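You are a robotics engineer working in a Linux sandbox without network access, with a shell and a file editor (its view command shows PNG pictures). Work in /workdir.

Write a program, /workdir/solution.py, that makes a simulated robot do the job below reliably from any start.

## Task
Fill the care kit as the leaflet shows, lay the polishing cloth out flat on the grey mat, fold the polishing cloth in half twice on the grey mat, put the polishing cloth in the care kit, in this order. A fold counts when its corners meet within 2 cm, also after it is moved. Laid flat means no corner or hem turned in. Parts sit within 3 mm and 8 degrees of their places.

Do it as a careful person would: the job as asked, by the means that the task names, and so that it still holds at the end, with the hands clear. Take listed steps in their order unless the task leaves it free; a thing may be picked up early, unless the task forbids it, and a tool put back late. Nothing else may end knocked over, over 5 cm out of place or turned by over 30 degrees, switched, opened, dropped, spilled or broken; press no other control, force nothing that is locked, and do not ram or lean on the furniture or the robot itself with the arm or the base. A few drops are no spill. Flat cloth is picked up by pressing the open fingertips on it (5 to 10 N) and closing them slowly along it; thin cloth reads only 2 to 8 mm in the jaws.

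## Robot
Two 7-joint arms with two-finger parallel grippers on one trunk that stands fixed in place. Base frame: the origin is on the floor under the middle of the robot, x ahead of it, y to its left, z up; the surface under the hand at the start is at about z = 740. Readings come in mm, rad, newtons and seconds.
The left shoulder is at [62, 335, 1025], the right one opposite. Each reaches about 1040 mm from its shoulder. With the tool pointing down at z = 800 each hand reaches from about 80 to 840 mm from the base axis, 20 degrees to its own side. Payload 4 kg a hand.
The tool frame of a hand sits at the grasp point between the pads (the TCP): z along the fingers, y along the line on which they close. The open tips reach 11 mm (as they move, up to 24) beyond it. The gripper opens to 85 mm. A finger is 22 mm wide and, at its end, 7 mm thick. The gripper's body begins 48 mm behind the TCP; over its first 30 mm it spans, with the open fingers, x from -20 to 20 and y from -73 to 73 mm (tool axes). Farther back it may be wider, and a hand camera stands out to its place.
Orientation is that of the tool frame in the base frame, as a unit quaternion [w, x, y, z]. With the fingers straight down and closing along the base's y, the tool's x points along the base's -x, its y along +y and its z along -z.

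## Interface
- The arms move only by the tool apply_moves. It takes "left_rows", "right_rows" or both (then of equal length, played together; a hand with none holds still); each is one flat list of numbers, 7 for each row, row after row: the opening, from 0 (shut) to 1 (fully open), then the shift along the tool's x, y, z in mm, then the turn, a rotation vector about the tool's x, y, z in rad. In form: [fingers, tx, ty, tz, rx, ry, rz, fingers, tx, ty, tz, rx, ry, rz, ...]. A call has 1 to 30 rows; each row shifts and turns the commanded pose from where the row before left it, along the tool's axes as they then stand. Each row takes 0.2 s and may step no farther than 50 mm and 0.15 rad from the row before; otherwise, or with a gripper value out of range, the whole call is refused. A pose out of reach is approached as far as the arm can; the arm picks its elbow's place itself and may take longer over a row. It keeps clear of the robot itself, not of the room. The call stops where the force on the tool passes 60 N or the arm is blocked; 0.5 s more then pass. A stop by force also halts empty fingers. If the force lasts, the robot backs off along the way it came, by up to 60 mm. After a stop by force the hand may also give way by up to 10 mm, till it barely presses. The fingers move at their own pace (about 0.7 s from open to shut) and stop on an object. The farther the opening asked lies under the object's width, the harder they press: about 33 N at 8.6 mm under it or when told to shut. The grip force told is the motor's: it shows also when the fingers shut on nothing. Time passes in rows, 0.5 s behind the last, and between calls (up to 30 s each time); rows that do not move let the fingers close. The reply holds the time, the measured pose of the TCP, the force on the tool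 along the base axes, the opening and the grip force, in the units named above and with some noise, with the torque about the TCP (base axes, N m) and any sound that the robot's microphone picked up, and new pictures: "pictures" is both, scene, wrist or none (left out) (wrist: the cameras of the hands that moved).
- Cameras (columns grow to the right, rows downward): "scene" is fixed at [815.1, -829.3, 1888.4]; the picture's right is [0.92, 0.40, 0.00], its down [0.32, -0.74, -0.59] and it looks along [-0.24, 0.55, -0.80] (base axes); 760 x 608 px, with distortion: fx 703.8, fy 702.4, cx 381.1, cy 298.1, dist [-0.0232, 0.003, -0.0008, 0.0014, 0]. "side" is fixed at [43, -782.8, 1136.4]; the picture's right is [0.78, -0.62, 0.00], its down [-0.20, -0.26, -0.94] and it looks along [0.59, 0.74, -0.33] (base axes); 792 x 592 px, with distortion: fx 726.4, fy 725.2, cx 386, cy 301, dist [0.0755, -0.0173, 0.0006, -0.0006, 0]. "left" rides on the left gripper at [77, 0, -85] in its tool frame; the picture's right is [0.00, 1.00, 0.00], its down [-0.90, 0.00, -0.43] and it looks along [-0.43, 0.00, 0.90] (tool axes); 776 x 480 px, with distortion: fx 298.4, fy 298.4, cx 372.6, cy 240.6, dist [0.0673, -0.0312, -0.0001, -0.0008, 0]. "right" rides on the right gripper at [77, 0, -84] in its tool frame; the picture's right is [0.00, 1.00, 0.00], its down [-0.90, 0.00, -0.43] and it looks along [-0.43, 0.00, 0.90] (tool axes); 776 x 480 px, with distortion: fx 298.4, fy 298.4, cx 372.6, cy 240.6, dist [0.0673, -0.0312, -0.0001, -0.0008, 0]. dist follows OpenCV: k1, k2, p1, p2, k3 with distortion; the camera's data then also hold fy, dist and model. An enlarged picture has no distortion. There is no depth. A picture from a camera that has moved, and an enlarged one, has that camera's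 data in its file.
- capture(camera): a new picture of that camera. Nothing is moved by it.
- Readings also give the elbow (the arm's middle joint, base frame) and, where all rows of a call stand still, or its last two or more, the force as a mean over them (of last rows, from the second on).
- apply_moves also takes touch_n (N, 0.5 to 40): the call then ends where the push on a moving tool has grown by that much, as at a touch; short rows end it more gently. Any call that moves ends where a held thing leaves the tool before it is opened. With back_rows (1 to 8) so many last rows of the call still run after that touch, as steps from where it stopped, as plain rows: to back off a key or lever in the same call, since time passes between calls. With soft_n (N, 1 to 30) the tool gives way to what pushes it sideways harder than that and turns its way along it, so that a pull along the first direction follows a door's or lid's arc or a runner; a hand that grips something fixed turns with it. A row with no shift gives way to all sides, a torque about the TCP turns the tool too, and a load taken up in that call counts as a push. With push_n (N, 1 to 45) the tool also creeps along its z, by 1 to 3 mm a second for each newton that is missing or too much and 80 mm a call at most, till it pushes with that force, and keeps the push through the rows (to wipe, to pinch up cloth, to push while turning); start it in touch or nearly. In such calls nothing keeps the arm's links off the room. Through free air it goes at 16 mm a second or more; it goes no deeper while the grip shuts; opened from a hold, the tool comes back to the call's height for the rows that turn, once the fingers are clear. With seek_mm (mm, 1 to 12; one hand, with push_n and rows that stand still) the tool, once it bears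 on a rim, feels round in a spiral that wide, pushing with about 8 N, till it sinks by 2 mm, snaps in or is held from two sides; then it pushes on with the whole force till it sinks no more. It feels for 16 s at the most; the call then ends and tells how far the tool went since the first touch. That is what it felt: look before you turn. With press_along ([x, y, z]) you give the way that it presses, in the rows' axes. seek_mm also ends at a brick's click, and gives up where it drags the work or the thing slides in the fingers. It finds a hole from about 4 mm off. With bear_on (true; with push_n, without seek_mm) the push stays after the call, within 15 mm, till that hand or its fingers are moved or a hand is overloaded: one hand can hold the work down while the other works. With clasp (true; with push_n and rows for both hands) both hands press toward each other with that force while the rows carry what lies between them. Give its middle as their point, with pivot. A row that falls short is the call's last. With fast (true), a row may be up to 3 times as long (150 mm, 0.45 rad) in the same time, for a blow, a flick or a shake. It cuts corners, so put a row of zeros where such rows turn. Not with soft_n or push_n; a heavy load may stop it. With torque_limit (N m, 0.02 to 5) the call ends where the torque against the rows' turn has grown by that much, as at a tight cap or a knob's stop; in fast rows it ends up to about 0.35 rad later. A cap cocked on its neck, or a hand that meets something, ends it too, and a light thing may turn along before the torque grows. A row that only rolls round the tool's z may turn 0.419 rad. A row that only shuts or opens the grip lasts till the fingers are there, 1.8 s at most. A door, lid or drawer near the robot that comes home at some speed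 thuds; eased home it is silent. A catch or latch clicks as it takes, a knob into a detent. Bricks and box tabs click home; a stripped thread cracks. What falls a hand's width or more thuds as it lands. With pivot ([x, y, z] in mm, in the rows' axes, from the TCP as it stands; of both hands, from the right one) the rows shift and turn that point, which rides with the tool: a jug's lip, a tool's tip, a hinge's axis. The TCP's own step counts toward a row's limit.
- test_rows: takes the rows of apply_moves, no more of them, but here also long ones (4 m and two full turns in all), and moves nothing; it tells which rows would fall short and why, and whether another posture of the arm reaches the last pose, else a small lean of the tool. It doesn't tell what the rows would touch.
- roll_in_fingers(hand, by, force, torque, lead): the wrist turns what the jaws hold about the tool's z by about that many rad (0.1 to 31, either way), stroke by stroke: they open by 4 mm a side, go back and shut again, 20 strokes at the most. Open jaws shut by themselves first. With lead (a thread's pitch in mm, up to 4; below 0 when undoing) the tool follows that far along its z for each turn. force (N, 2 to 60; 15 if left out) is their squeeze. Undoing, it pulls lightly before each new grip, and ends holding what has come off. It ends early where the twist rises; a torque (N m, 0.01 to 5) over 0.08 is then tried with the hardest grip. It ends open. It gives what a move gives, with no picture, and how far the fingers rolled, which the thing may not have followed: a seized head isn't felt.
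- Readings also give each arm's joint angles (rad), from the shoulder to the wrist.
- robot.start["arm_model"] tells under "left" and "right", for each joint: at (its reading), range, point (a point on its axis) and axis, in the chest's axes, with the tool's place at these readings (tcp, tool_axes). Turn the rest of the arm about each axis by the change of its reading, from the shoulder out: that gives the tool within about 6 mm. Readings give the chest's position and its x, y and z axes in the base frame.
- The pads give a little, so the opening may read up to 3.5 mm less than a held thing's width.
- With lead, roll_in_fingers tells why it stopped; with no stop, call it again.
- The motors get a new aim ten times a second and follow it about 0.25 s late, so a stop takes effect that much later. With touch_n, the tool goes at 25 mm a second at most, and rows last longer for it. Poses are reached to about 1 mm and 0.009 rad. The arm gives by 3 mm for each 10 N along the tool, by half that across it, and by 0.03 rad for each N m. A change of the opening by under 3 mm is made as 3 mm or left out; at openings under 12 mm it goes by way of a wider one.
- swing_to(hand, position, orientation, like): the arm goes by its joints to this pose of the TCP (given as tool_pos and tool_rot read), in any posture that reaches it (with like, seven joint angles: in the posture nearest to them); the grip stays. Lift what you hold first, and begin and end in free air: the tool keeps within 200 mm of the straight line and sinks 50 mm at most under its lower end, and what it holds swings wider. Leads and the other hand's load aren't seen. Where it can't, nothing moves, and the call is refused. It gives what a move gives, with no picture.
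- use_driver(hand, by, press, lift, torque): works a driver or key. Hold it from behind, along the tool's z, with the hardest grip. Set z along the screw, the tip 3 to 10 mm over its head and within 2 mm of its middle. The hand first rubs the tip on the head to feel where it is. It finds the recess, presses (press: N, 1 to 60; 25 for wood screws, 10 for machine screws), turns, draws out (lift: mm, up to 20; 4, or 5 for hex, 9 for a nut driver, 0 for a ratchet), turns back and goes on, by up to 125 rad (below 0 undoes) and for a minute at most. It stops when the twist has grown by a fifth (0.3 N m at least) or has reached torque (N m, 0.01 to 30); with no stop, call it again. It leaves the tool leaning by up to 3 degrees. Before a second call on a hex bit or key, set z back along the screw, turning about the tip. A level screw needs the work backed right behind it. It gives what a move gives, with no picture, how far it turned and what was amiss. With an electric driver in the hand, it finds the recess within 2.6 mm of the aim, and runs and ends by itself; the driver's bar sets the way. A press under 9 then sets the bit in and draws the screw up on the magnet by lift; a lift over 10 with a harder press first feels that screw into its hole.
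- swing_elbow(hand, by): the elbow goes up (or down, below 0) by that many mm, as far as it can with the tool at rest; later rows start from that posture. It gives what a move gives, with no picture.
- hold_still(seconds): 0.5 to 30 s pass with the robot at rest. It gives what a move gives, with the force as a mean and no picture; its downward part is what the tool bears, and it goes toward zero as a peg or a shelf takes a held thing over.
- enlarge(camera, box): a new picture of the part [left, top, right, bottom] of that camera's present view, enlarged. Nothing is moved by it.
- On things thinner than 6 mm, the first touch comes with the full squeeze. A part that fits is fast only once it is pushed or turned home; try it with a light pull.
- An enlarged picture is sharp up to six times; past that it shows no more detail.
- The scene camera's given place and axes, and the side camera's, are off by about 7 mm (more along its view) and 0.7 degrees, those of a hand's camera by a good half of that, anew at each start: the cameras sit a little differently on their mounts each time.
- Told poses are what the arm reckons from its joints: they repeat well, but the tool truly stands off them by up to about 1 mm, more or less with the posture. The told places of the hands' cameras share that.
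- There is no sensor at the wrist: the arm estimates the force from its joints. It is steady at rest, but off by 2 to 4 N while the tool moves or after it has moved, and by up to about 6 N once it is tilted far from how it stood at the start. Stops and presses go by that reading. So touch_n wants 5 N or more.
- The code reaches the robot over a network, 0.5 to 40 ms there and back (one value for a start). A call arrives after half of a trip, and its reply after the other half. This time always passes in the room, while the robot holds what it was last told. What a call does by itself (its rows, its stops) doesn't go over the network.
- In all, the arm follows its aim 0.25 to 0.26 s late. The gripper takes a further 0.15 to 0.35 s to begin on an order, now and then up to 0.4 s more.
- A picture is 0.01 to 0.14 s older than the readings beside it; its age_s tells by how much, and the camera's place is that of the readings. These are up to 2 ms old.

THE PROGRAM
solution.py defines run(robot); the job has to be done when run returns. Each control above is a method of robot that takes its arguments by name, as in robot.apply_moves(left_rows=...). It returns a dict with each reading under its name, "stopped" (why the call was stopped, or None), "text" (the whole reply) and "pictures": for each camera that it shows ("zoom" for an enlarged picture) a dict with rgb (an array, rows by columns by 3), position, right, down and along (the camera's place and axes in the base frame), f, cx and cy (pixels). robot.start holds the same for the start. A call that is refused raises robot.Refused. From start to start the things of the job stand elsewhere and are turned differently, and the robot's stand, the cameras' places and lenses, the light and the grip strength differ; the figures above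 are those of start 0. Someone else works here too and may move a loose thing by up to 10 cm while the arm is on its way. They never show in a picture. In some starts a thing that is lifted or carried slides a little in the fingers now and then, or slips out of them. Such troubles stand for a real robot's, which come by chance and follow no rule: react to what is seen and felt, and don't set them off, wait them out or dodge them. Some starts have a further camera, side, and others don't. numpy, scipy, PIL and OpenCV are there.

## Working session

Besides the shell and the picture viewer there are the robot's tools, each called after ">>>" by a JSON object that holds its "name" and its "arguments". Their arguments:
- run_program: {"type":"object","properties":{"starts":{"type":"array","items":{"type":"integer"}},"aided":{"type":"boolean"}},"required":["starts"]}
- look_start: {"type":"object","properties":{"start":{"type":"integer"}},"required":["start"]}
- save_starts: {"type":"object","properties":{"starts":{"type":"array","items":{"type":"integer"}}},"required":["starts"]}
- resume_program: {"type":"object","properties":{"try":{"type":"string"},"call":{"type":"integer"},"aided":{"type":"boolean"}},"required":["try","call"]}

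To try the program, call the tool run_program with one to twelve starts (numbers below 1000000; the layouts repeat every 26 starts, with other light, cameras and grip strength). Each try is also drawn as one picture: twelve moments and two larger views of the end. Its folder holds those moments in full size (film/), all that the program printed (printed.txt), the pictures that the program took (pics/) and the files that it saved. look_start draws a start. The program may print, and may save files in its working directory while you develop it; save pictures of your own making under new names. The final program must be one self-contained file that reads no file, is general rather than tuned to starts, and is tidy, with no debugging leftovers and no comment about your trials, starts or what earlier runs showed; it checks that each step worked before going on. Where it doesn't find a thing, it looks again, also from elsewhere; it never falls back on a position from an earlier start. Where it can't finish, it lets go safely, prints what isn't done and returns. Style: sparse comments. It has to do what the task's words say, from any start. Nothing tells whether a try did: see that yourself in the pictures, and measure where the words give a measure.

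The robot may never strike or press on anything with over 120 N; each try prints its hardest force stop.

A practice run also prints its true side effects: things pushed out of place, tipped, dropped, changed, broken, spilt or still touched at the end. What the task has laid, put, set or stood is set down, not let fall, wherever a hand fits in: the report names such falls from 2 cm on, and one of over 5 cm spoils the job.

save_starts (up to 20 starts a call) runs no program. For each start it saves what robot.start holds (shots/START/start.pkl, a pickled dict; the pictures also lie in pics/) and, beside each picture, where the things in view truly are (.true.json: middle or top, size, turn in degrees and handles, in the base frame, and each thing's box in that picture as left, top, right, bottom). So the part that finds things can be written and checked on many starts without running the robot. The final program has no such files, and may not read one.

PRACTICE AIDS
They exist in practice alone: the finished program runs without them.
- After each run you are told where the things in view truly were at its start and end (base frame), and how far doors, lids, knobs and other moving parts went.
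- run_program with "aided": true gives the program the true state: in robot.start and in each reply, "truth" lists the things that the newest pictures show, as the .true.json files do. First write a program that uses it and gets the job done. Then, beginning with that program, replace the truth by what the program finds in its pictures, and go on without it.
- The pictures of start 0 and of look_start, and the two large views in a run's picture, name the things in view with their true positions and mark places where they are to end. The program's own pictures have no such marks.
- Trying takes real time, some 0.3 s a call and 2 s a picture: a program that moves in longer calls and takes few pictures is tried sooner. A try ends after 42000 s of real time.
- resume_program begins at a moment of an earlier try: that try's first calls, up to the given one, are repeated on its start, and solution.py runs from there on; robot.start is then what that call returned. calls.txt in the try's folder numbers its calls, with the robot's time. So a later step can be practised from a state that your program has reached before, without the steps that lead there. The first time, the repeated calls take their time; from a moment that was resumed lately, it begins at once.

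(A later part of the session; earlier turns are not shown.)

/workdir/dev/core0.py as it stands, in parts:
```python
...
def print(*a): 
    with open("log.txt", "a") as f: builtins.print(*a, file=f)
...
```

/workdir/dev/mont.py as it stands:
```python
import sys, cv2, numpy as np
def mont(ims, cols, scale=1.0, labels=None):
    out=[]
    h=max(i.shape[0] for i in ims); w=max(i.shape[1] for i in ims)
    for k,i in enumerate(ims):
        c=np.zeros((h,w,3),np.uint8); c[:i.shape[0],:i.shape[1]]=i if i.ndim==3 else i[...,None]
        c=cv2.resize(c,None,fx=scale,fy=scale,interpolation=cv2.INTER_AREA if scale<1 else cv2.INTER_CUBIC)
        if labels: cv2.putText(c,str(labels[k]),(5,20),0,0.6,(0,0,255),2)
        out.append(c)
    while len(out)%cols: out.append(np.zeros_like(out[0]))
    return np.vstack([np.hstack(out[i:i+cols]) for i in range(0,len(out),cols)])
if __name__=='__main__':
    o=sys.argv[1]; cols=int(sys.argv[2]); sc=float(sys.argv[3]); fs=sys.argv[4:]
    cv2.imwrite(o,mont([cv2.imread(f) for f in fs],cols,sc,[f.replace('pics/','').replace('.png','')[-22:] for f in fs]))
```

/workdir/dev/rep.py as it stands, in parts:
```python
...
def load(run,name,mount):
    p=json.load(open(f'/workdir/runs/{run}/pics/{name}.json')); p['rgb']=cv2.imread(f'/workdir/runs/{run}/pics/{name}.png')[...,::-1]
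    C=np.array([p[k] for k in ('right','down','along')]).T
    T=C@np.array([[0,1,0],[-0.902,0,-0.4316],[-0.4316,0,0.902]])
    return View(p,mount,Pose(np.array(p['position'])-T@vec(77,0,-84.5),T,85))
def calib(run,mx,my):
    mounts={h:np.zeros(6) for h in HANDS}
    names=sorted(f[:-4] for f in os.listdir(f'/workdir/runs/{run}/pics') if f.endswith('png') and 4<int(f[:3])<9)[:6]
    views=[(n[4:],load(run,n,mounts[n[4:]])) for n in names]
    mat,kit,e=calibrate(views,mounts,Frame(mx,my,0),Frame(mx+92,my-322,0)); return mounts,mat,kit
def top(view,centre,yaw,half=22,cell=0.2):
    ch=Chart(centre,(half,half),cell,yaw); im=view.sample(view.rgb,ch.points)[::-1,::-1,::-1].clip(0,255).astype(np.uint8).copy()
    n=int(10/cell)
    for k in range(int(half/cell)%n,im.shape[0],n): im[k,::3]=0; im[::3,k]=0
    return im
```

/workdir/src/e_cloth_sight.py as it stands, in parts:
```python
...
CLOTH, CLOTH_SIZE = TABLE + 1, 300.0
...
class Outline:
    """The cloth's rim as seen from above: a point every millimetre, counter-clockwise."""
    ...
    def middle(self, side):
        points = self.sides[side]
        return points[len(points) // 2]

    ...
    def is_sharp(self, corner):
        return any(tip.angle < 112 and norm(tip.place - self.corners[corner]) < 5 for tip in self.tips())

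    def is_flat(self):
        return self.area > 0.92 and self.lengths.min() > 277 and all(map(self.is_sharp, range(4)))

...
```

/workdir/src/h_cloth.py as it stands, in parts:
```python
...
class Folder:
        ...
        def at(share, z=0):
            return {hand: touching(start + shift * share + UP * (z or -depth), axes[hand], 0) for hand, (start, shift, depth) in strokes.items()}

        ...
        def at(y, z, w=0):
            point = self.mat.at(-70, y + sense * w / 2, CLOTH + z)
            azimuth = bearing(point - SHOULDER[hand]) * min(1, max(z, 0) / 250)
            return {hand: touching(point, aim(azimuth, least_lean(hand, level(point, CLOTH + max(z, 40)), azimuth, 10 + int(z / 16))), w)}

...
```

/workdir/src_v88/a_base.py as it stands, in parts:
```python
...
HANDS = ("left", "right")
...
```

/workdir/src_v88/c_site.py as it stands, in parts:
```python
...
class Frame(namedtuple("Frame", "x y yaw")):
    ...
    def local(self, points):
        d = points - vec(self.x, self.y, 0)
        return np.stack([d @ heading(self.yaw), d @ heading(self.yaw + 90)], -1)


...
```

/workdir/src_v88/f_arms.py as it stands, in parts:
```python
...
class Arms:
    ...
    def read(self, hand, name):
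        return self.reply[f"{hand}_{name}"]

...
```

View /workdir/view/m.png

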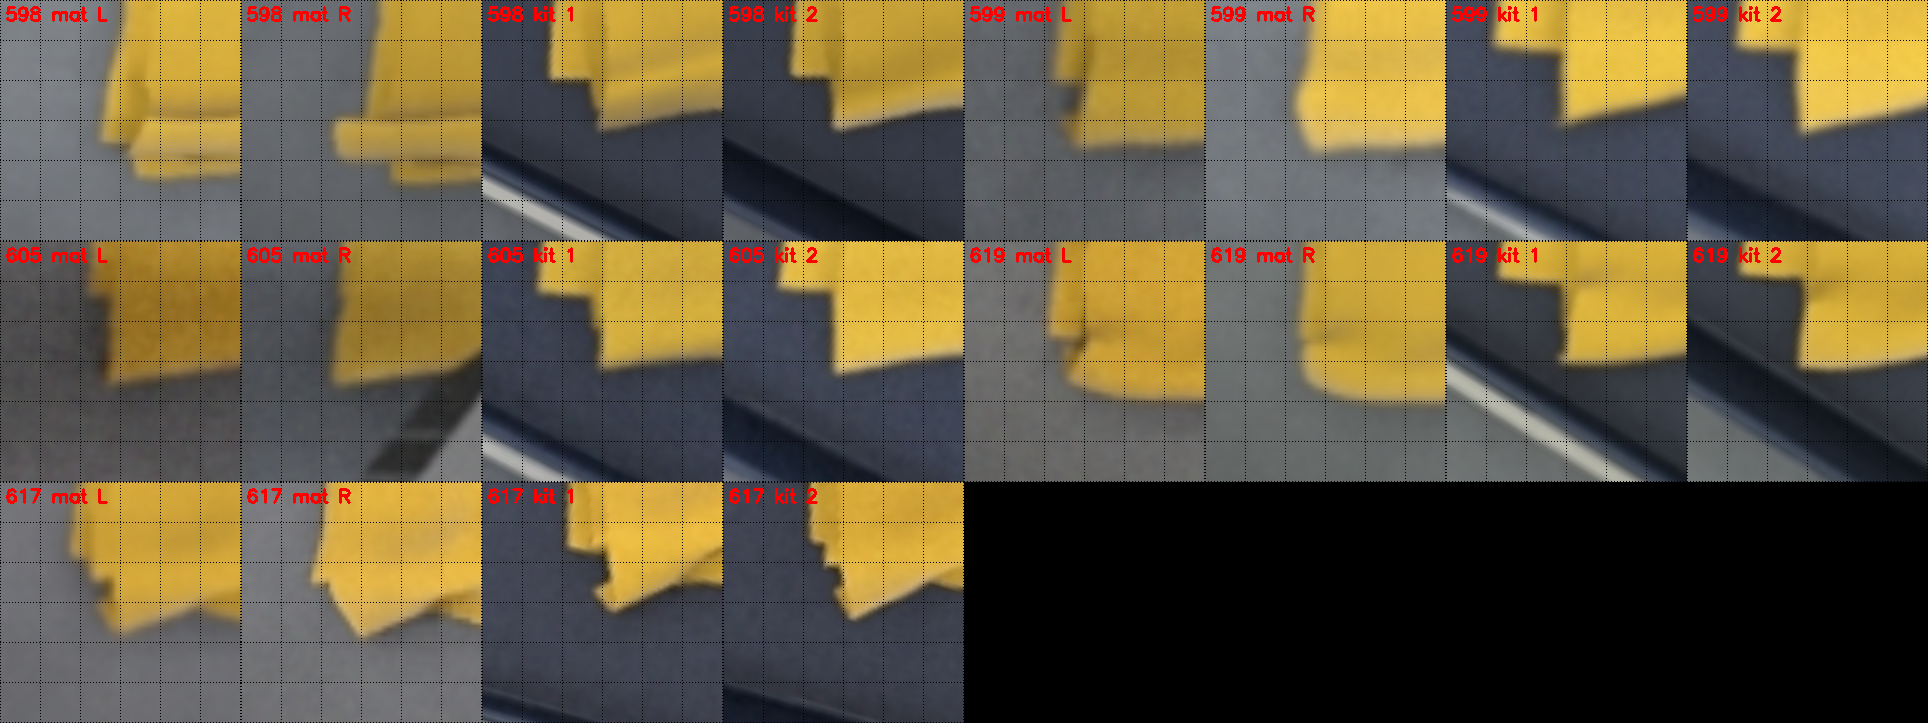

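View /workdir/view/m2.png

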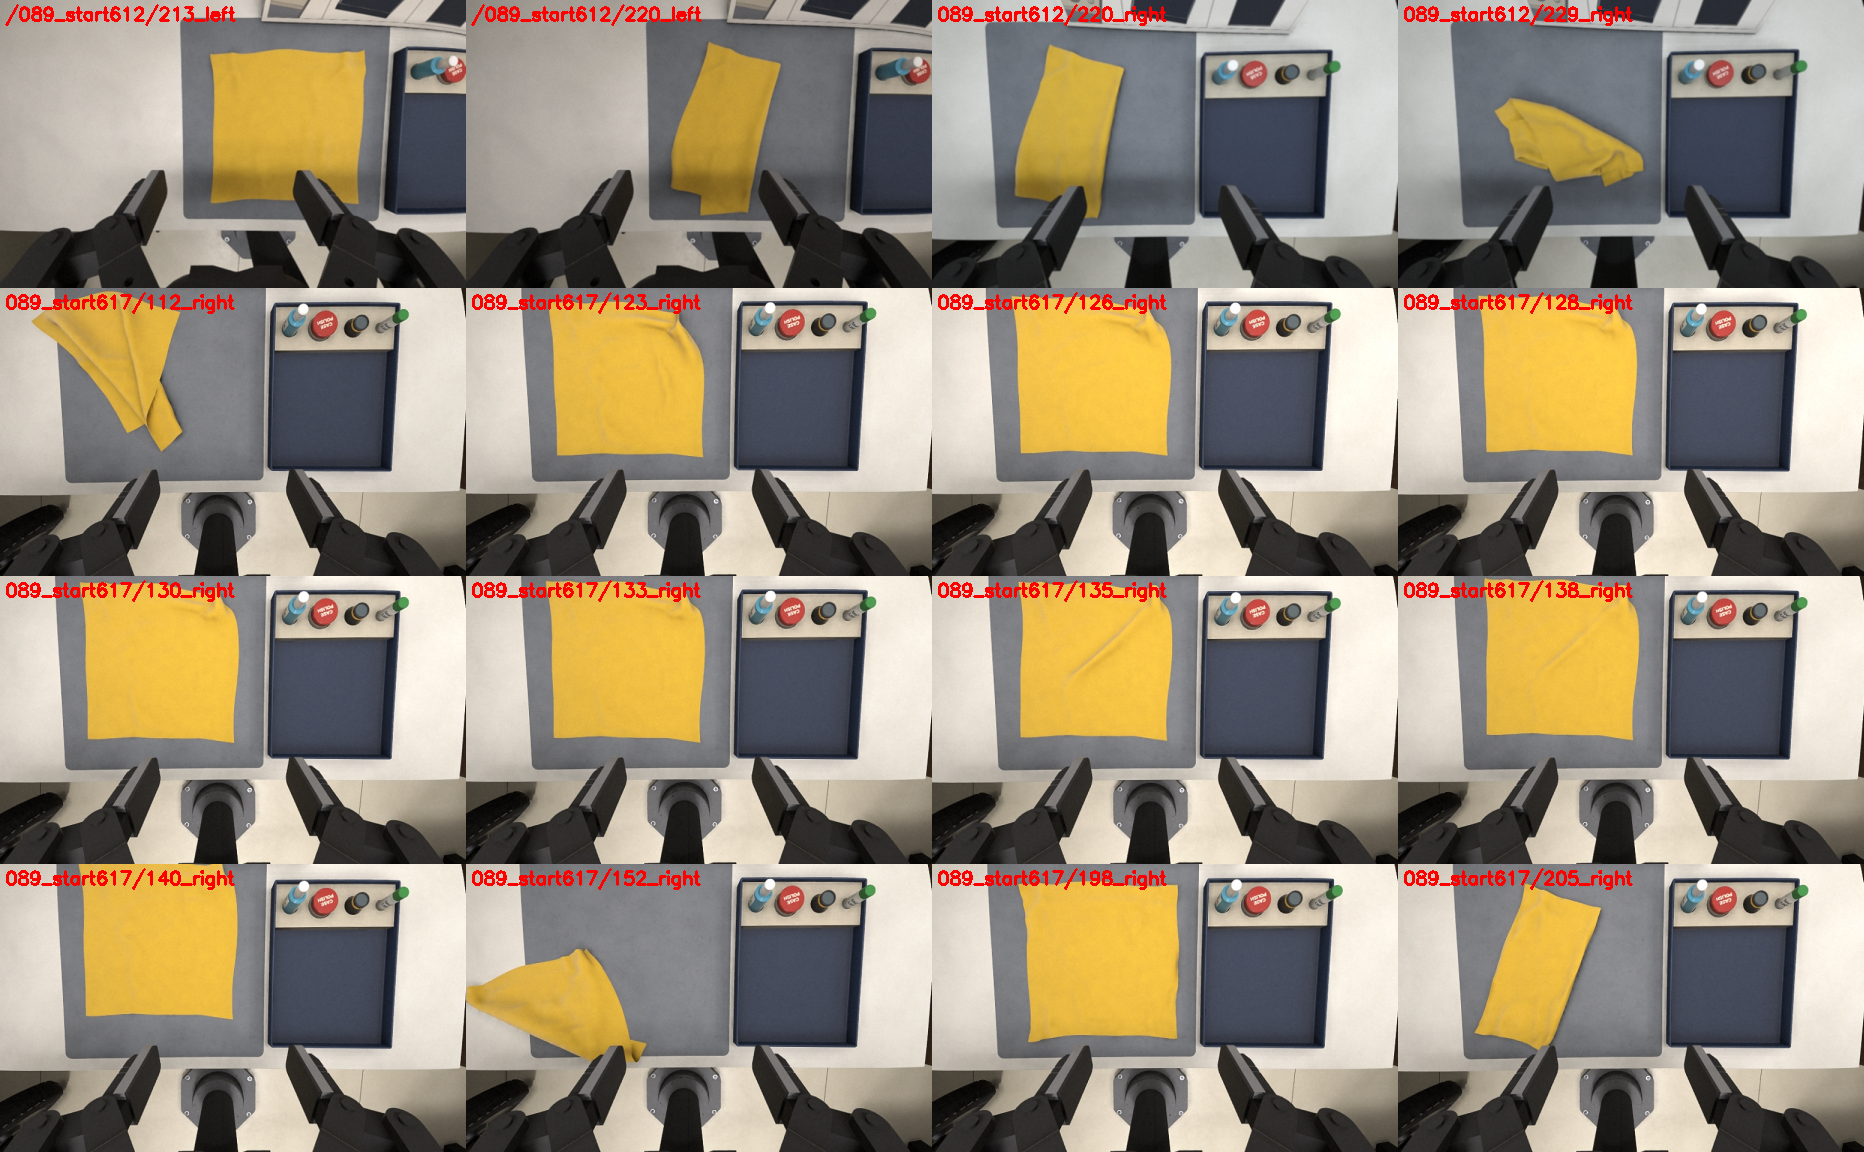

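```bash
cd /workdir && cat > /tmp/b.py <<'E'
exec(open('/workdir/dev/rep.py').read())
run='089_start617'; M,mat,kit=calib(run,665,90)
for n in (123,126,128,130,133,135,138,140,194,196,198):
    o=Outline([load(run,f'{n}_{h}',M[h]) for h in HANDS],mat.at(z=CLOTH+1),0); print(n,round(o.area,3),o.lengths.round(),mat.local(o.corners).round().tolist(),[o.is_sharp(k) for k in range(4)],o.is_flat(),mat.local(o.middle(3)).round(), mat.local(o.points)[:,0].max().round())
run='089_start612'; M,mat,kit=calib(run,565,90); ims=[]
for n in (211,213,220):
    V=[load(run,f'{n}_{h}',M[h]) for h in HANDS]
    o=Outline(V,mat.at(z=CLOTH+1),0); print(n,round(o.area,3),o.lengths.round(),mat.local(o.corners).round().tolist())
    if n>211: ims+=[top(v,mat.at(-40,0,743),0,210,0.9) for v in V]
cv2.imwrite('/workdir/view/m.png',mont(ims,4,1))
E
OMP_NUM_THREADS=1 python /tmp/b.py; awk '$1>=118 && $1<=135' runs/089_start617/calls.txt | tr '\n' ';'; echo; awk '$1>=160 && $1<=186' runs/089_start612/calls.txt | tr '\n' ';'; f(){ s=$1; shift; for n in "$@"; do echo runs/089_start$s/pics/$n.png; done; }; python dev/mont.py view/m2.png 5 0.48 $(f 612 005_left 013_left 014_left 023_right 025_right 028_left 029_left 032_right 036_left 040_right 044_left 048_right 060_left 075_left 090_left 105_left 108_right 109_right 113_right 118_right)
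```

```text
123 0.896 [290. 291. 288. 242.] [[145.0, 147.0], [-145.0, 148.0], [-152.0, -143.0], [132.0, -95.0]] [True, True, True, True] False [147.  25.] 147.0
126 0.926 [294. 290. 295. 252.] [[153.0, 149.0], [-141.0, 149.0], [-148.0, -141.0], [144.0, -103.0]] [True, True, True, True] False [155.  21.] 155.0
128 0.931 [294. 289. 296. 256.] [[157.0, 150.0], [-137.0, 151.0], [-147.0, -138.0], [148.0, -105.0]] [True, True, True, True] False [158.  22.] 159.0
130 0.934 [295. 289. 298. 256.] [[159.0, 150.0], [-136.0, 152.0], [-146.0, -137.0], [150.0, -106.0]] [True, True, True, True] False [160.  21.] 160.0
133 0.937 [294. 290. 299. 256.] [[159.0, 151.0], [-135.0, 153.0], [-146.0, -137.0], [151.0, -106.0]] [True, True, True, True] False [161.  22.] 162.0
135 0.927 [293. 291. 298. 261.] [[161.0, 140.0], [-132.0, 153.0], [-140.0, -138.0], [157.0, -120.0]] [True, True, True, True] False [162.   9.] 163.0
138 0.933 [293. 290. 297. 266.] [[165.0, 139.0], [-127.0, 151.0], [-140.0, -138.0], [156.0, -127.0]] [True, True, True, True] False [166.   6.] 167.0
140 0.924 [286. 289. 295. 269.] [[173.0, 155.0], [-113.0, 155.0], [-120.0, -134.0], [175.0, -114.0]] [True, True, True, True] False [174.  20.] 175.0
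194 0.928 [300. 289. 285. 290.] [[136.0, 136.0], [-163.0, 131.0], [-151.0, -157.0], [134.0, -154.0]] [True, True, True, True] True [140.  -9.] 140.0
196 0.955 [300. 296. 296. 289.] [[134.0, 135.0], [-166.0, 136.0], [-162.0, -161.0], [134.0, -155.0]] [True, True, True, True] True [141.  -9.] 141.0
198 0.963 [300. 295. 298. 294.] [[134.0, 137.0], [-166.0, 135.0], [-161.0, -160.0], [136.0, -157.0]] [True, True, True, True] True [142. -10.] 142.0
211 0.928 [283. 292. 288. 295.] [[133.0, 144.0], [-150.0, 138.0], [-153.0, -154.0], [135.0, -151.0]]
213 0.955 [296. 296. 297. 293.] [[132.0, 142.0], [-164.0, 139.0], [-162.0, -157.0], [135.0, -151.0]]
220 0.546 [297. 162. 301. 143.] [[156.0, 78.0], [-131.0, 153.0], [-181.0, -1.0], [115.0, -59.0]]
118 358.8 s apply_moves;119 361.2 s apply_moves;120 364.0 s apply_moves;121 372.2 s apply_moves;122 375.5 s apply_moves;123 376.6 s apply_moves;124 377.8 s apply_moves;125 378.9 s apply_moves;126 380.0 s apply_moves;127 381.1 s apply_moves;128 382.2 s apply_moves;129 385.7 s apply_moves;130 388.6 s apply_moves;131 390.7 s apply_moves;132 393.4 s apply_moves;133 396.5 s apply_moves;134 399.9 s apply_moves;135 401.0 s apply_moves;
160 506.5 s swing_to;161 508.0 s apply_moves;162 509.5 s apply_moves;163 514.9 s apply_moves;164 519.9 s apply_moves;165 522.1 s apply_moves;166 524.7 s apply_moves;167 527.9 s apply_moves;168 531.6 s apply_moves;169 532.7 s apply_moves;170 533.9 s apply_moves;171 535.0 s apply_moves;172 539.5 s apply_moves;173 543.2 s apply_moves;174 545.3 s apply_moves;175 550.6 s apply_moves;176 552.5 s apply_moves;177 555.4 s apply_moves;178 564.5 s apply_moves;179 567.5 s apply_moves;180 571.2 s apply_moves;181 573.8 s apply_moves;182 576.3 s apply_moves;183 579.1 s apply_moves;184 581.8 s apply_moves;185 590.1 s apply_moves;186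 591.4 s apply_moves;
```

View /workdir/view/m.png

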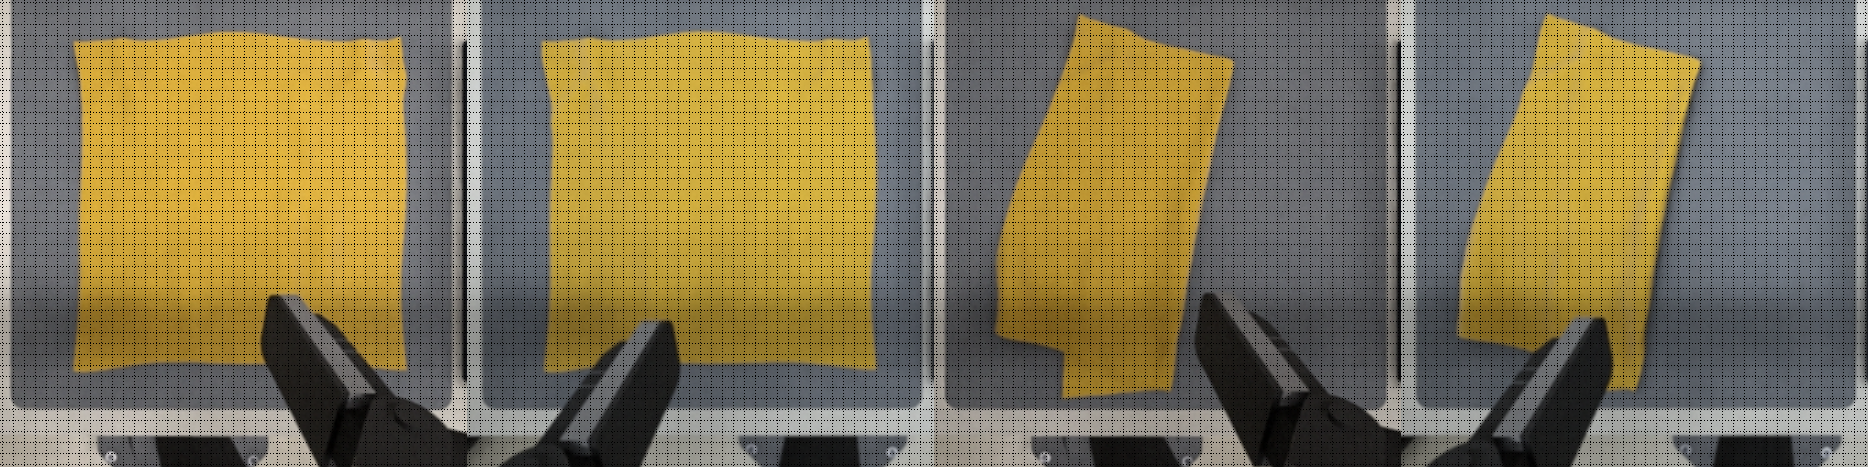

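View /workdir/view/m2.png

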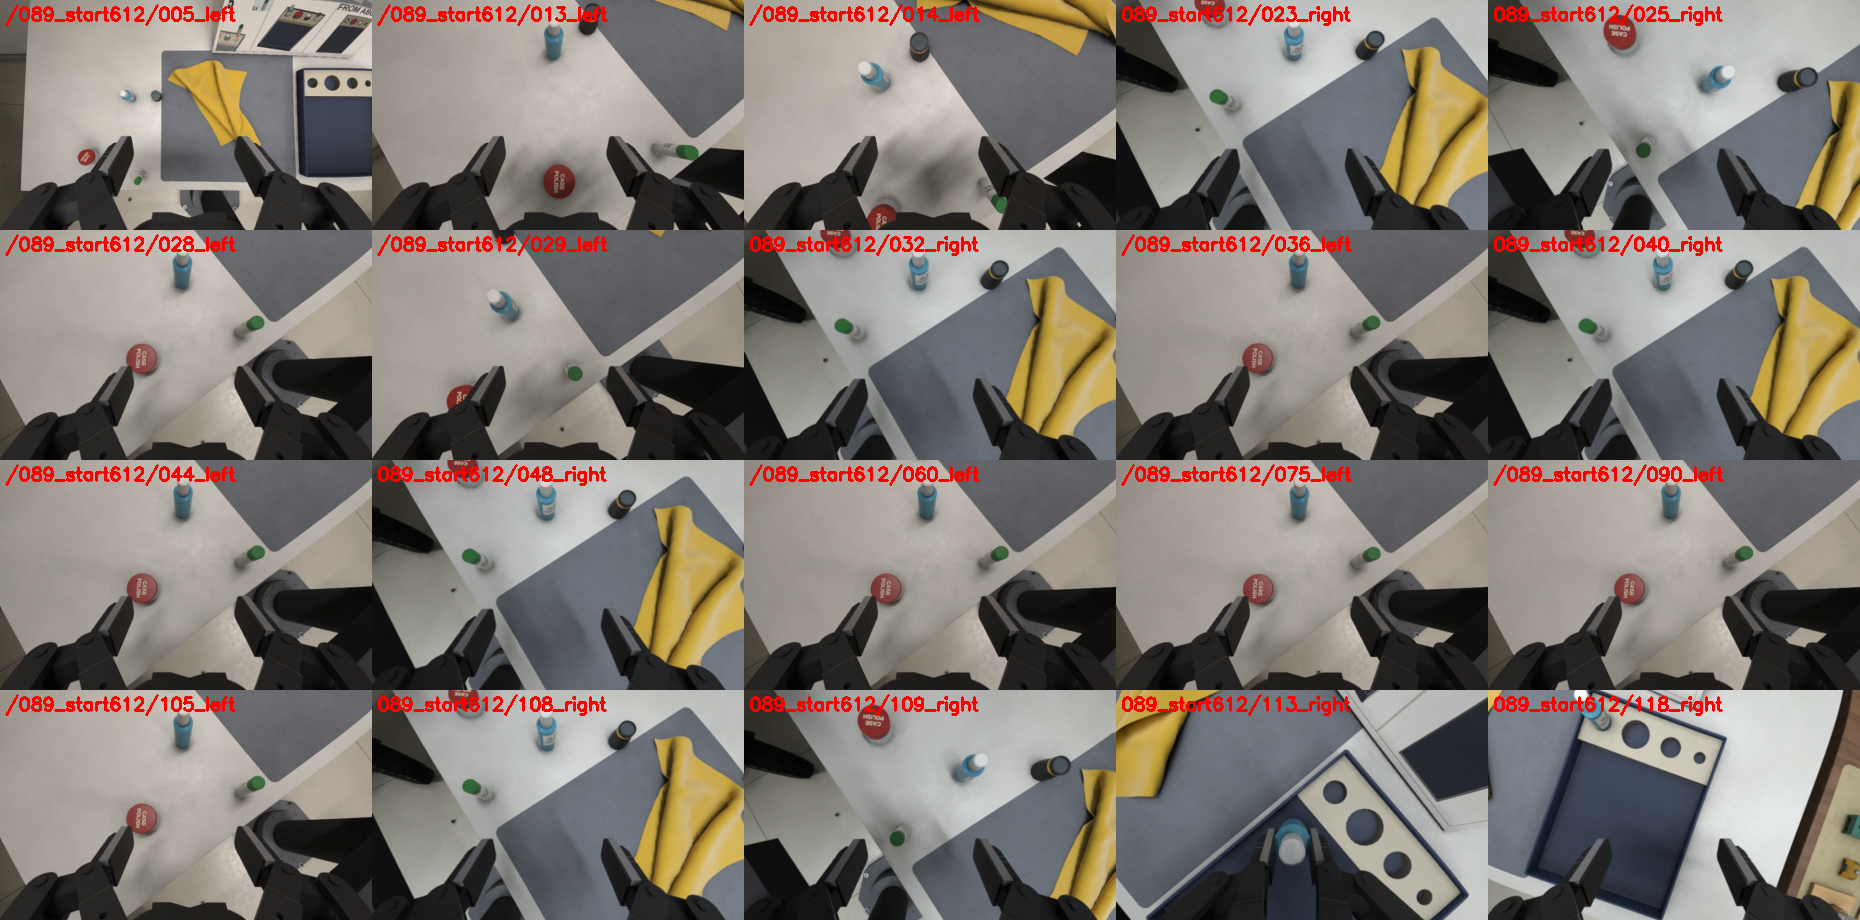

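```bash
cd /workdir && cat src/g_parts.py
```

```text
# ---------------------------------------------------------------- filling the kit

Grip = namedtuple("Grip", "hand azimuth lean room useful")

INSERTING = 50, 25              # azimuth and lean of the right hand at the sockets
RIGHTING_LEAN = 55              # a toppled part is taken at this lean and turned by a right angle


def upright(seen):
    return seen.axis[2] > 0.7


def grasp(part, seen, axes):
    """The open hand round the part."""
    width = 2 * part.radius
    if abs(seen.axis[2]) > 0.7:
        point = seen.foot + seen.axis * (part.grip if upright(seen) else part.height - part.grip)
        return Pose(point - axes[:, 2] * (tip_length(width) - 1), axes, width + 16)
    point = seen.foot + seen.axis * min(part.grip, part.height / 2 + 2) - UP * min(part.radius - 2.5, 10)
    return touching(point, axes, width)._replace(width=width + 16)


def workable(hand, pose):
    return in_reach(hand, pose) and in_reach(hand, pose._replace(place=level(pose.place, TABLE + 125)))


def room(pose, obstacles):
    """The hand's least level distance from upright cylinders (x, y, top, radius) that reach up to it."""
    tip, half = tip_length(pose.width), pose.width / 2
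    points = [(x, s * (half + y), tip - z) for x in (-12, 12) for s in (1, -1) for y, z in ((0, 0), (9, 0), (10, 20), (18, 40), (28, 62))]
    points += [(x, y, z) for x, z, wide in ((-22, -48, 45), (22, -48, 45), (60, -75, 25), (102, -80, 25), (-45, -80, 35), (-75, -110, 30))
               for y in (-wide, 0, wide)]
    points = pose.place + np.array(points) @ pose.axes.T
    gaps = np.linalg.norm(points[:, None, :2] - obstacles[:, :2], axis=2) - obstacles[:, 3]
    return float(np.min(gaps, where=points[:, 2:] < obstacles[:, 2] + 6, initial=99))


class Packer:
    """Only the right hand reaches the sockets; what is too far for it, the left hand brings nearer."""

    def __init__(self, arms, mat, kit, views):
        self.arms, self.mat, self.kit = arms, mat, kit
        self.seated, self.hand, self.taken, self.mishaps = [], "right", None, 0
        views = [*views, arms.look({"left": Pose(vec(570, mat.y + 400, TABLE + 300), aim(0, 28))})["left"]]
        self.seen = {part: locate(part, views, mat.at(50, 370), (290, 220), kit) for part in PARTS}
        self.note_cloth(views)

    def note_cloth(self, views):
        chart = Chart(self.mat.at(z=CLOTH + 6), (260, 360), 2.0)
        self.cloth = chart.points[::4, ::4][cloth_mask(views, chart)[::4, ::4] > 0]

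    def socket(self, part, z=KIT_FLOOR):
        return self.kit.at(*SOCKETS[PARTS.index(part), :2], z)

    def empty(self):
        return [i for i, part in enumerate(PARTS) if part not in self.seated]

    def obstacles(self, but):
        rim = [(x, y) for x in (-262, 40) for y in range(-105, 106, 15)] + [(x, y) for y in (-112, 112) for x in range(-260, 41, 15)]
        rows = [[*self.kit.at(x, y, KIT_RIM), 2] for x, y in rim]
        for part, seen in self.seen.items():
            if seen and part is not but:
                for share in (0.25, 0.75):
                    middle = seen.foot + seen.axis * part.height * share
                    rows.append([*middle[:2], seen.foot[2] + sink(part, -seen.axis), part.radius])
        return np.array(rows)

    def rest(self, hand):
        place = self.mat.at(-150, 0) if hand == "right" else self.mat.at(-170, 0)
        return {hand: Pose(vec(max(place[0], 450), 570 if hand == "left" else -290, TABLE + 250), aim(0, 22), 85)}

    def call(self, hand):
        """Clears the table's middle for one hand."""
        self.hand, other = hand, HANDS[hand == "left"]
        if norm(self.arms.goal[other].place - self.rest(other)[other].place) > 10:
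            self.arms.go(*self.arms.risen(other), self.rest(other))
        self.arms.ease()

    # Looking

    def search(self, part):
        """Looks over the whole table, from other places each time."""
        arms, mat = self.arms, self.mat
        for back, height in ((-130, 300), (-40, 330), (-170, 230)):
            views = []
            for y, azimuth in ((0, 0), (130, 15), (-110, -15)):
                views += arms.look(*arms.risen(*HANDS, height=170), {
                    hand: Pose(level(vec(max(470, mat.x + back), np.clip(mat.y, -40, 30) + SIDE[hand] * 210 + 30 + y), TABLE + height), aim(azimuth, 25), 85)
                    for hand in HANDS}).values()
            self.note_cloth(views)
            self.kit = track_kit(views[1::2], self.kit, self.empty()) or self.kit
            found = []
            for x, y, half in ((50, 380, (290, 210)), (-45, 0, (190, 200)), (-45, -330, (190, 160))):
                if not any(seen.score > SURE for seen in found):
                    found += filter(None, [locate(part, views, mat.at(x, y), half, self.kit)])
            self.seen[part] = max(found, key=lambda seen: seen.score, default=None)
            if self.seen[part]:
                return
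        raise Trouble(f"the {part.name} is not to be seen")

    def viewpoints(self, hand, point):
        """Two or three poses in reach from which the point is seen near and aslant."""
        for offset in (0, -40, 40, -80, 80, -110):
            for lean in (25, 44):
                azimuth = bearing(point - SHOULDER[hand]) + offset
                ahead, aside = heading(azimuth), heading(azimuth + 90)
                aside *= np.sign(aside @ vec(-1, 0.5, 0))
                poses = [Pose(level(point, TABLE + 125) - ahead * back + aside * out, aim(azimuth, max(lean, least)), 85)
                         for back, out, least in ((160, 0, 33), (85, 70, 0), (110, -100, 0))]
                if all(in_reach(hand, pose) for pose in poses[:2]):
                    return [pose for pose in poses if in_reach(hand, pose)]
        raise Blocked("a part cannot be looked at")

    def inspect(self, part, hand):
        """Finds the part and its neighbours anew from close by."""
        point, views = self.seen[part].foot, []
        self.call(hand)
        for pose in self.viewpoints(hand, point):
            views.append(self.arms.look(*self.arms.risen(hand), {hand: pose})[hand])
            self.seen[part] = locate(part, views, point, (130, 130), self.kit) if len(views) > 1 else None
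            if self.seen[part] and self.seen[part].score > SURE:
                break
        for other, seen in self.seen.items():
            if other is not part and other not in self.seated and seen and norm(seen.foot - point) < 180:
                found = locate(other, views, seen.foot, (110, 110), self.kit)
                self.seen[other] = found if found and found.score > SURE else seen

    def check_sockets(self, parts):
        arms, kit = self.arms, self.kit
        self.call("right")
        views = [arms.look(*arms.risen("right"), {"right": Pose(kit.at(-125, y, TABLE + 150), aim(kit.yaw + 20, 25), 85)})["right"] for y in (-70, 20)]
        self.kit = track_kit(views, kit, [i for i, part in enumerate(PARTS) if part not in parts]) or kit
        self.seated = [part for part in parts if is_seated(part, views, self.socket(part))]
        self.seen.update({part: Sighting(self.socket(part), UP, 1.0) for part in parts})

    # Planning

    def choose_grip(self, part, seen):
        """The hand and attitude that leave room round the part; a useful grip can insert it or, if toppled, right it."""
        obstacles, options = self.obstacles(part), []
        for hand in HANDS:
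            radial = bearing(seen.foot - SHOULDER[hand])
            around = radial + np.arange(-100, 101, 10)
            if upright(seen):
                attitudes = [(azimuth, lean) for lean in {"left": (20, 32, 44), "right": INSERTING[1:]}[hand] for azimuth in around]
            elif seen.axis[2] < -0.7:
                attitudes = [(azimuth, RIGHTING_LEAN) for azimuth in around]
            else:
                footward = bearing(-seen.axis)
                attitudes = [(footward, RIGHTING_LEAN)] + [(footward + flip, lean) for flip in (0, 180) for lean in (25, 10, -10)]
            for azimuth, lean in attitudes:
                pose, askew = grasp(part, seen, aim(azimuth, lean)), abs(wrap(azimuth - radial))
                if askew < 105 and workable(hand, pose):
                    gap = room(pose, obstacles)
                    useful = hand == "right" if upright(seen) else lean == RIGHTING_LEAN
                    merit = min(gap, 22) + 4 * min(gap - 6, 0) + 16 * useful - 0.05 * askew - 0.15 * abs(lean - 25) * upright(seen)
                    options.append((merit, Grip(hand, wrap(azimuth), lean, gap, useful)))
        return max(options, default=(0, None))[1]

    def free_spot(self, part, grip):
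        """A bare place from which the part can be taken usefully; gives the part's pose there, the hand's and its azimuth."""
        hand, seen, others = grip.hand, self.seen[part], self.obstacles(part)
        held, righting = grasp(part, seen, aim(grip.azimuth, grip.lean)), grip.lean == RIGHTING_LEAN

        def merit(spot):
            bare = min(np.linalg.norm(self.cloth[:, :2] - spot[:2], axis=1).min(initial=200),
                       (np.linalg.norm(others[:, :2] - spot[:2], axis=1) - others[:, 3]).min() - 25) - part.radius
            y = self.mat.local(spot)[1] - MAT_HALF
            return min(bare, 45) + 3 * min(bare - 15, 0) + 8 * (y > 0) - 15 * (abs(y) < part.radius + 4) - 0.05 * abs(spot[0] - 530)

        best = -np.inf, None
        for spot in sorted((self.mat.at(x, y) for x in range(-175, -20, 25) for y in range(80, 340, 25)), key=merit, reverse=True):
            for offset in (-90, 90, -75, 75) if righting else (0, -30, 30, -60, 60, -85, 85, -100, 100):
                azimuth = bearing(spot - SHOULDER[hand]) + SIDE[hand] * offset
                axes = aim(azimuth, grip.lean - 90 * righting)
                spin = axes @ held.axes.T
                axis = spin @ seen.axis
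                goal = Sighting(spot + UP * sink(part, axis) - level(axis) * part.height / 2, axis, 1.0)
                pose = Pose(goal.foot + spin @ (held.place - seen.foot), axes, held.width)
                onward = all(workable(hand, pose._replace(axes=aim(azimuth, lean))) for lean in (grip.lean, grip.lean - 45 * righting)) \
                    and workable(hand, pose) and self.choose_grip(part, goal)
                gap = min(room(pose, others), onward.room, 20) - 25 * (not onward.useful) if onward else -np.inf
                if gap > 12:
                    return goal, pose, azimuth
                best = max(best, (gap, (goal, pose, azimuth)), key=lambda option: option[0])
        if best[1] is None:
            raise Trouble(f"there is no free place for the {part.name}")
        return best[1]

    # Handling

    def take(self, part, grip):
        arms, hand, width = self.arms, grip.hand, 2 * part.radius
        pose = grasp(part, self.seen[part], aim(grip.azimuth, grip.lean))
        arms.go({hand: pose._replace(place=level(pose.place, TABLE + 125))}, {hand: pose._replace(place=pose.place + UP * 45), "step": 25},
                {hand: pose, "step": 14}, {hand: Pose()}, {hand: Pose(width=width + 3)}, {hand: Pose(width=width - 7 - 3 * (part.colour == "black")), "rows": 2},
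                {hand: Pose(), "rows": 2})
        if not arms.holds(hand) or arms.pose(hand).width > width + 4:
            raise Slipped(f"the {part.name} was missed")
        self.taken = arms.goal[hand]

    def carry(self, part, hand, *poses, clear=0.0):
        """Legs that lift the part just over all that is in the way and take it to above the poses."""
        now, base = self.arms.goal[hand], self.seen[part].foot[2] - sink(part, self.seen[part].axis)
        track = np.linspace(now.place[:2], poses[-1].place[:2], 40)
        things = np.vstack([self.obstacles(part), np.c_[self.cloth[:, :2], np.tile((TABLE + 32, 0), (len(self.cloth), 1))]])
        gaps = np.linalg.norm(things[:, None, :2] - track, axis=2).min(1) - things[:, 3]
        top = things[gaps < part.radius + 40, 2].max(initial=max(base, TABLE + clear)) + 10
        z = max(now.place[2], self.taken.place[2] - base + top)
        return [{hand: Pose(level(now.place, z)), "step": 18}] + [{hand: Pose(level(pose.place, z), pose.axes)} for pose in poses]

    def move(self, hand, *legs, **options):
        return self.arms.go(*legs, step=30, holding=[hand], **options)

    def let_go(self, part, hand):
        arms = self.arms
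        arms.go({hand: Pose(width=2 * part.radius + 9), "rows": 2}, {hand: Pose(), "rows": 2}, {hand: arms.moved(hand, UP * 36), "step": 14},
                *arms.risen(hand))

    def set_down(self, part, hand, place):
        self.move(hand, {hand: Pose(place + UP * 18), "step": 20})
        self.move(hand, {hand: Pose(place - UP * 4), "step": 6}, touch_n=6)
        self.let_go(part, hand)

    def shift(self, part, grip):
        """Brings the part to a free place, and rights it on the way if the grip allows."""
        hand = grip.hand
        goal, pose, azimuth = self.free_spot(part, grip)
        self.take(part, grip)
        turning = [Pose(pose.place, aim(azimuth, grip.lean))] * (grip.lean == RIGHTING_LEAN)
        self.move(hand, *self.carry(part, hand, *turning, pose, clear=50 * len(turning)))
        self.set_down(part, hand, pose.place)
        self.seen[part] = goal

    def line_up(self, part, sag, approach=False):
        """Holds the part before its socket and looks at both; gives the way from the part's foot to the hand."""
        arms, hand = self.arms, "right"
        for attempt in range(3):
            kit, axes = self.kit, aim(self.kit.yaw + INSERTING[0], INSERTING[1])
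            reach = grasp(part, Sighting(np.zeros(3), UP, 1.0), axes).place + UP * sag
            before = Pose(self.socket(part, INSERT_TOP + 22) - heading(kit.yaw) * 70 + reach, axes)
            self.move(hand, *(self.carry(part, hand, before) if approach and not attempt else []), {hand: before, "step": 20})
            view = arms.look({hand: Pose()}, holding=[hand])[hand]
            self.kit = track_kit([view], kit, self.empty()) or kit
            if norm(self.kit.at() - kit.at()) < 15:
                break
        place = arms.pose(hand).place
        return place - foot_in_hand(part, view, place - reach, unit(level(axes[:, 0])))

    def insert(self, part, grip):
        """An early touch means that the part has slid down in the fingers; one that won't go all the way in is taken back."""
        arms, hand, sag = self.arms, "right", 0.0

        def depth():
            return INSERT_TOP + reach[2] - arms.pose(hand).place[2]

        self.take(part, grip)
        for attempt in range(2):
            reach = self.line_up(part, sag, attempt == 0)
            self.move(hand, {hand: Pose(self.socket(part, INSERT_TOP + 22) + reach), "step": 24}, {hand: Pose(self.socket(part, INSERT_TOP + 14) + reach)})
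            self.move(hand, {hand: Pose(self.socket(part, KIT_FLOOR - 3) + reach), "step": 5}, touch_n=8)
            self.note(f"inhand {reach - grasp(part, Sighting(np.zeros(3), UP, 1.0), arms.goal[hand].axes).place} depth {depth():.1f}")
            if depth() > -2.5:
                break
            sag -= depth()
            self.move(hand, {hand: arms.moved(hand, UP * 22), "step": 12})
        press, first = {"push_n": 10, "press_along": (arms.goal[hand].axes.T @ -UP).tolist()}, depth()
        if -2.5 < depth() < 12:
            self.move(hand, {hand: Pose(), "rows": 5}, **press)
        if -2.5 < depth() < 4:
            self.move(hand, {hand: Pose(), "rows": 8}, seek_mm=5, **press)
        if depth() < 4 or first + 3 < depth() < 11.5:
            self.move(hand, {hand: arms.moved(hand, UP * 25), "step": 12})
            self.move(hand, *self.carry(part, hand, self.taken))
            self.set_down(part, hand, self.taken.place)
        else:
            self.let_go(part, hand)
            self.check_sockets(self.seated + [part])

    def advance(self, part):
        for other, seen in self.seen.items():
            if seen is None or other is part and not self.choose_grip(part, seen):
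                self.search(other)
        before = self.seen[part]
        grip = self.choose_grip(part, before)
        if grip is None:
            raise Trouble(f"the {part.name} is out of reach")
        self.inspect(part, grip.hand)
        seen = self.seen[part]
        again = seen and self.choose_grip(part, seen)
        if again and again.hand == grip.hand and norm(seen.foot - before.foot) < 40:
            (self.insert if upright(seen) and again.useful and seen.foot[2] < TABLE + 3 else self.shift)(part, again)

    def recover(self, part):
        """A lost part is sought below the hand and, every other time, on the whole table; near its socket, it may have gone in."""
        below = level(self.arms.goal[self.hand].place, TABLE)
        self.mishaps += 1
        self.seen[part] = Sighting(below, UP, 0.0) if self.mishaps % 2 else None
        self.arms.release()
        if norm(below - self.socket(part)) < 100:
            self.check_sockets(self.seated + [part])

    def fill(self):
        mishap = False
        while len(self.seated) < len(PARTS):
            self.arms.check_time()
            try:
                (self.recover if mishap else self.advance)(PARTS[self.empty()[0]])
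                mishap = False
            except (Slipped, Blocked):
                mishap = True

    def note(self, tag):
        pass
```

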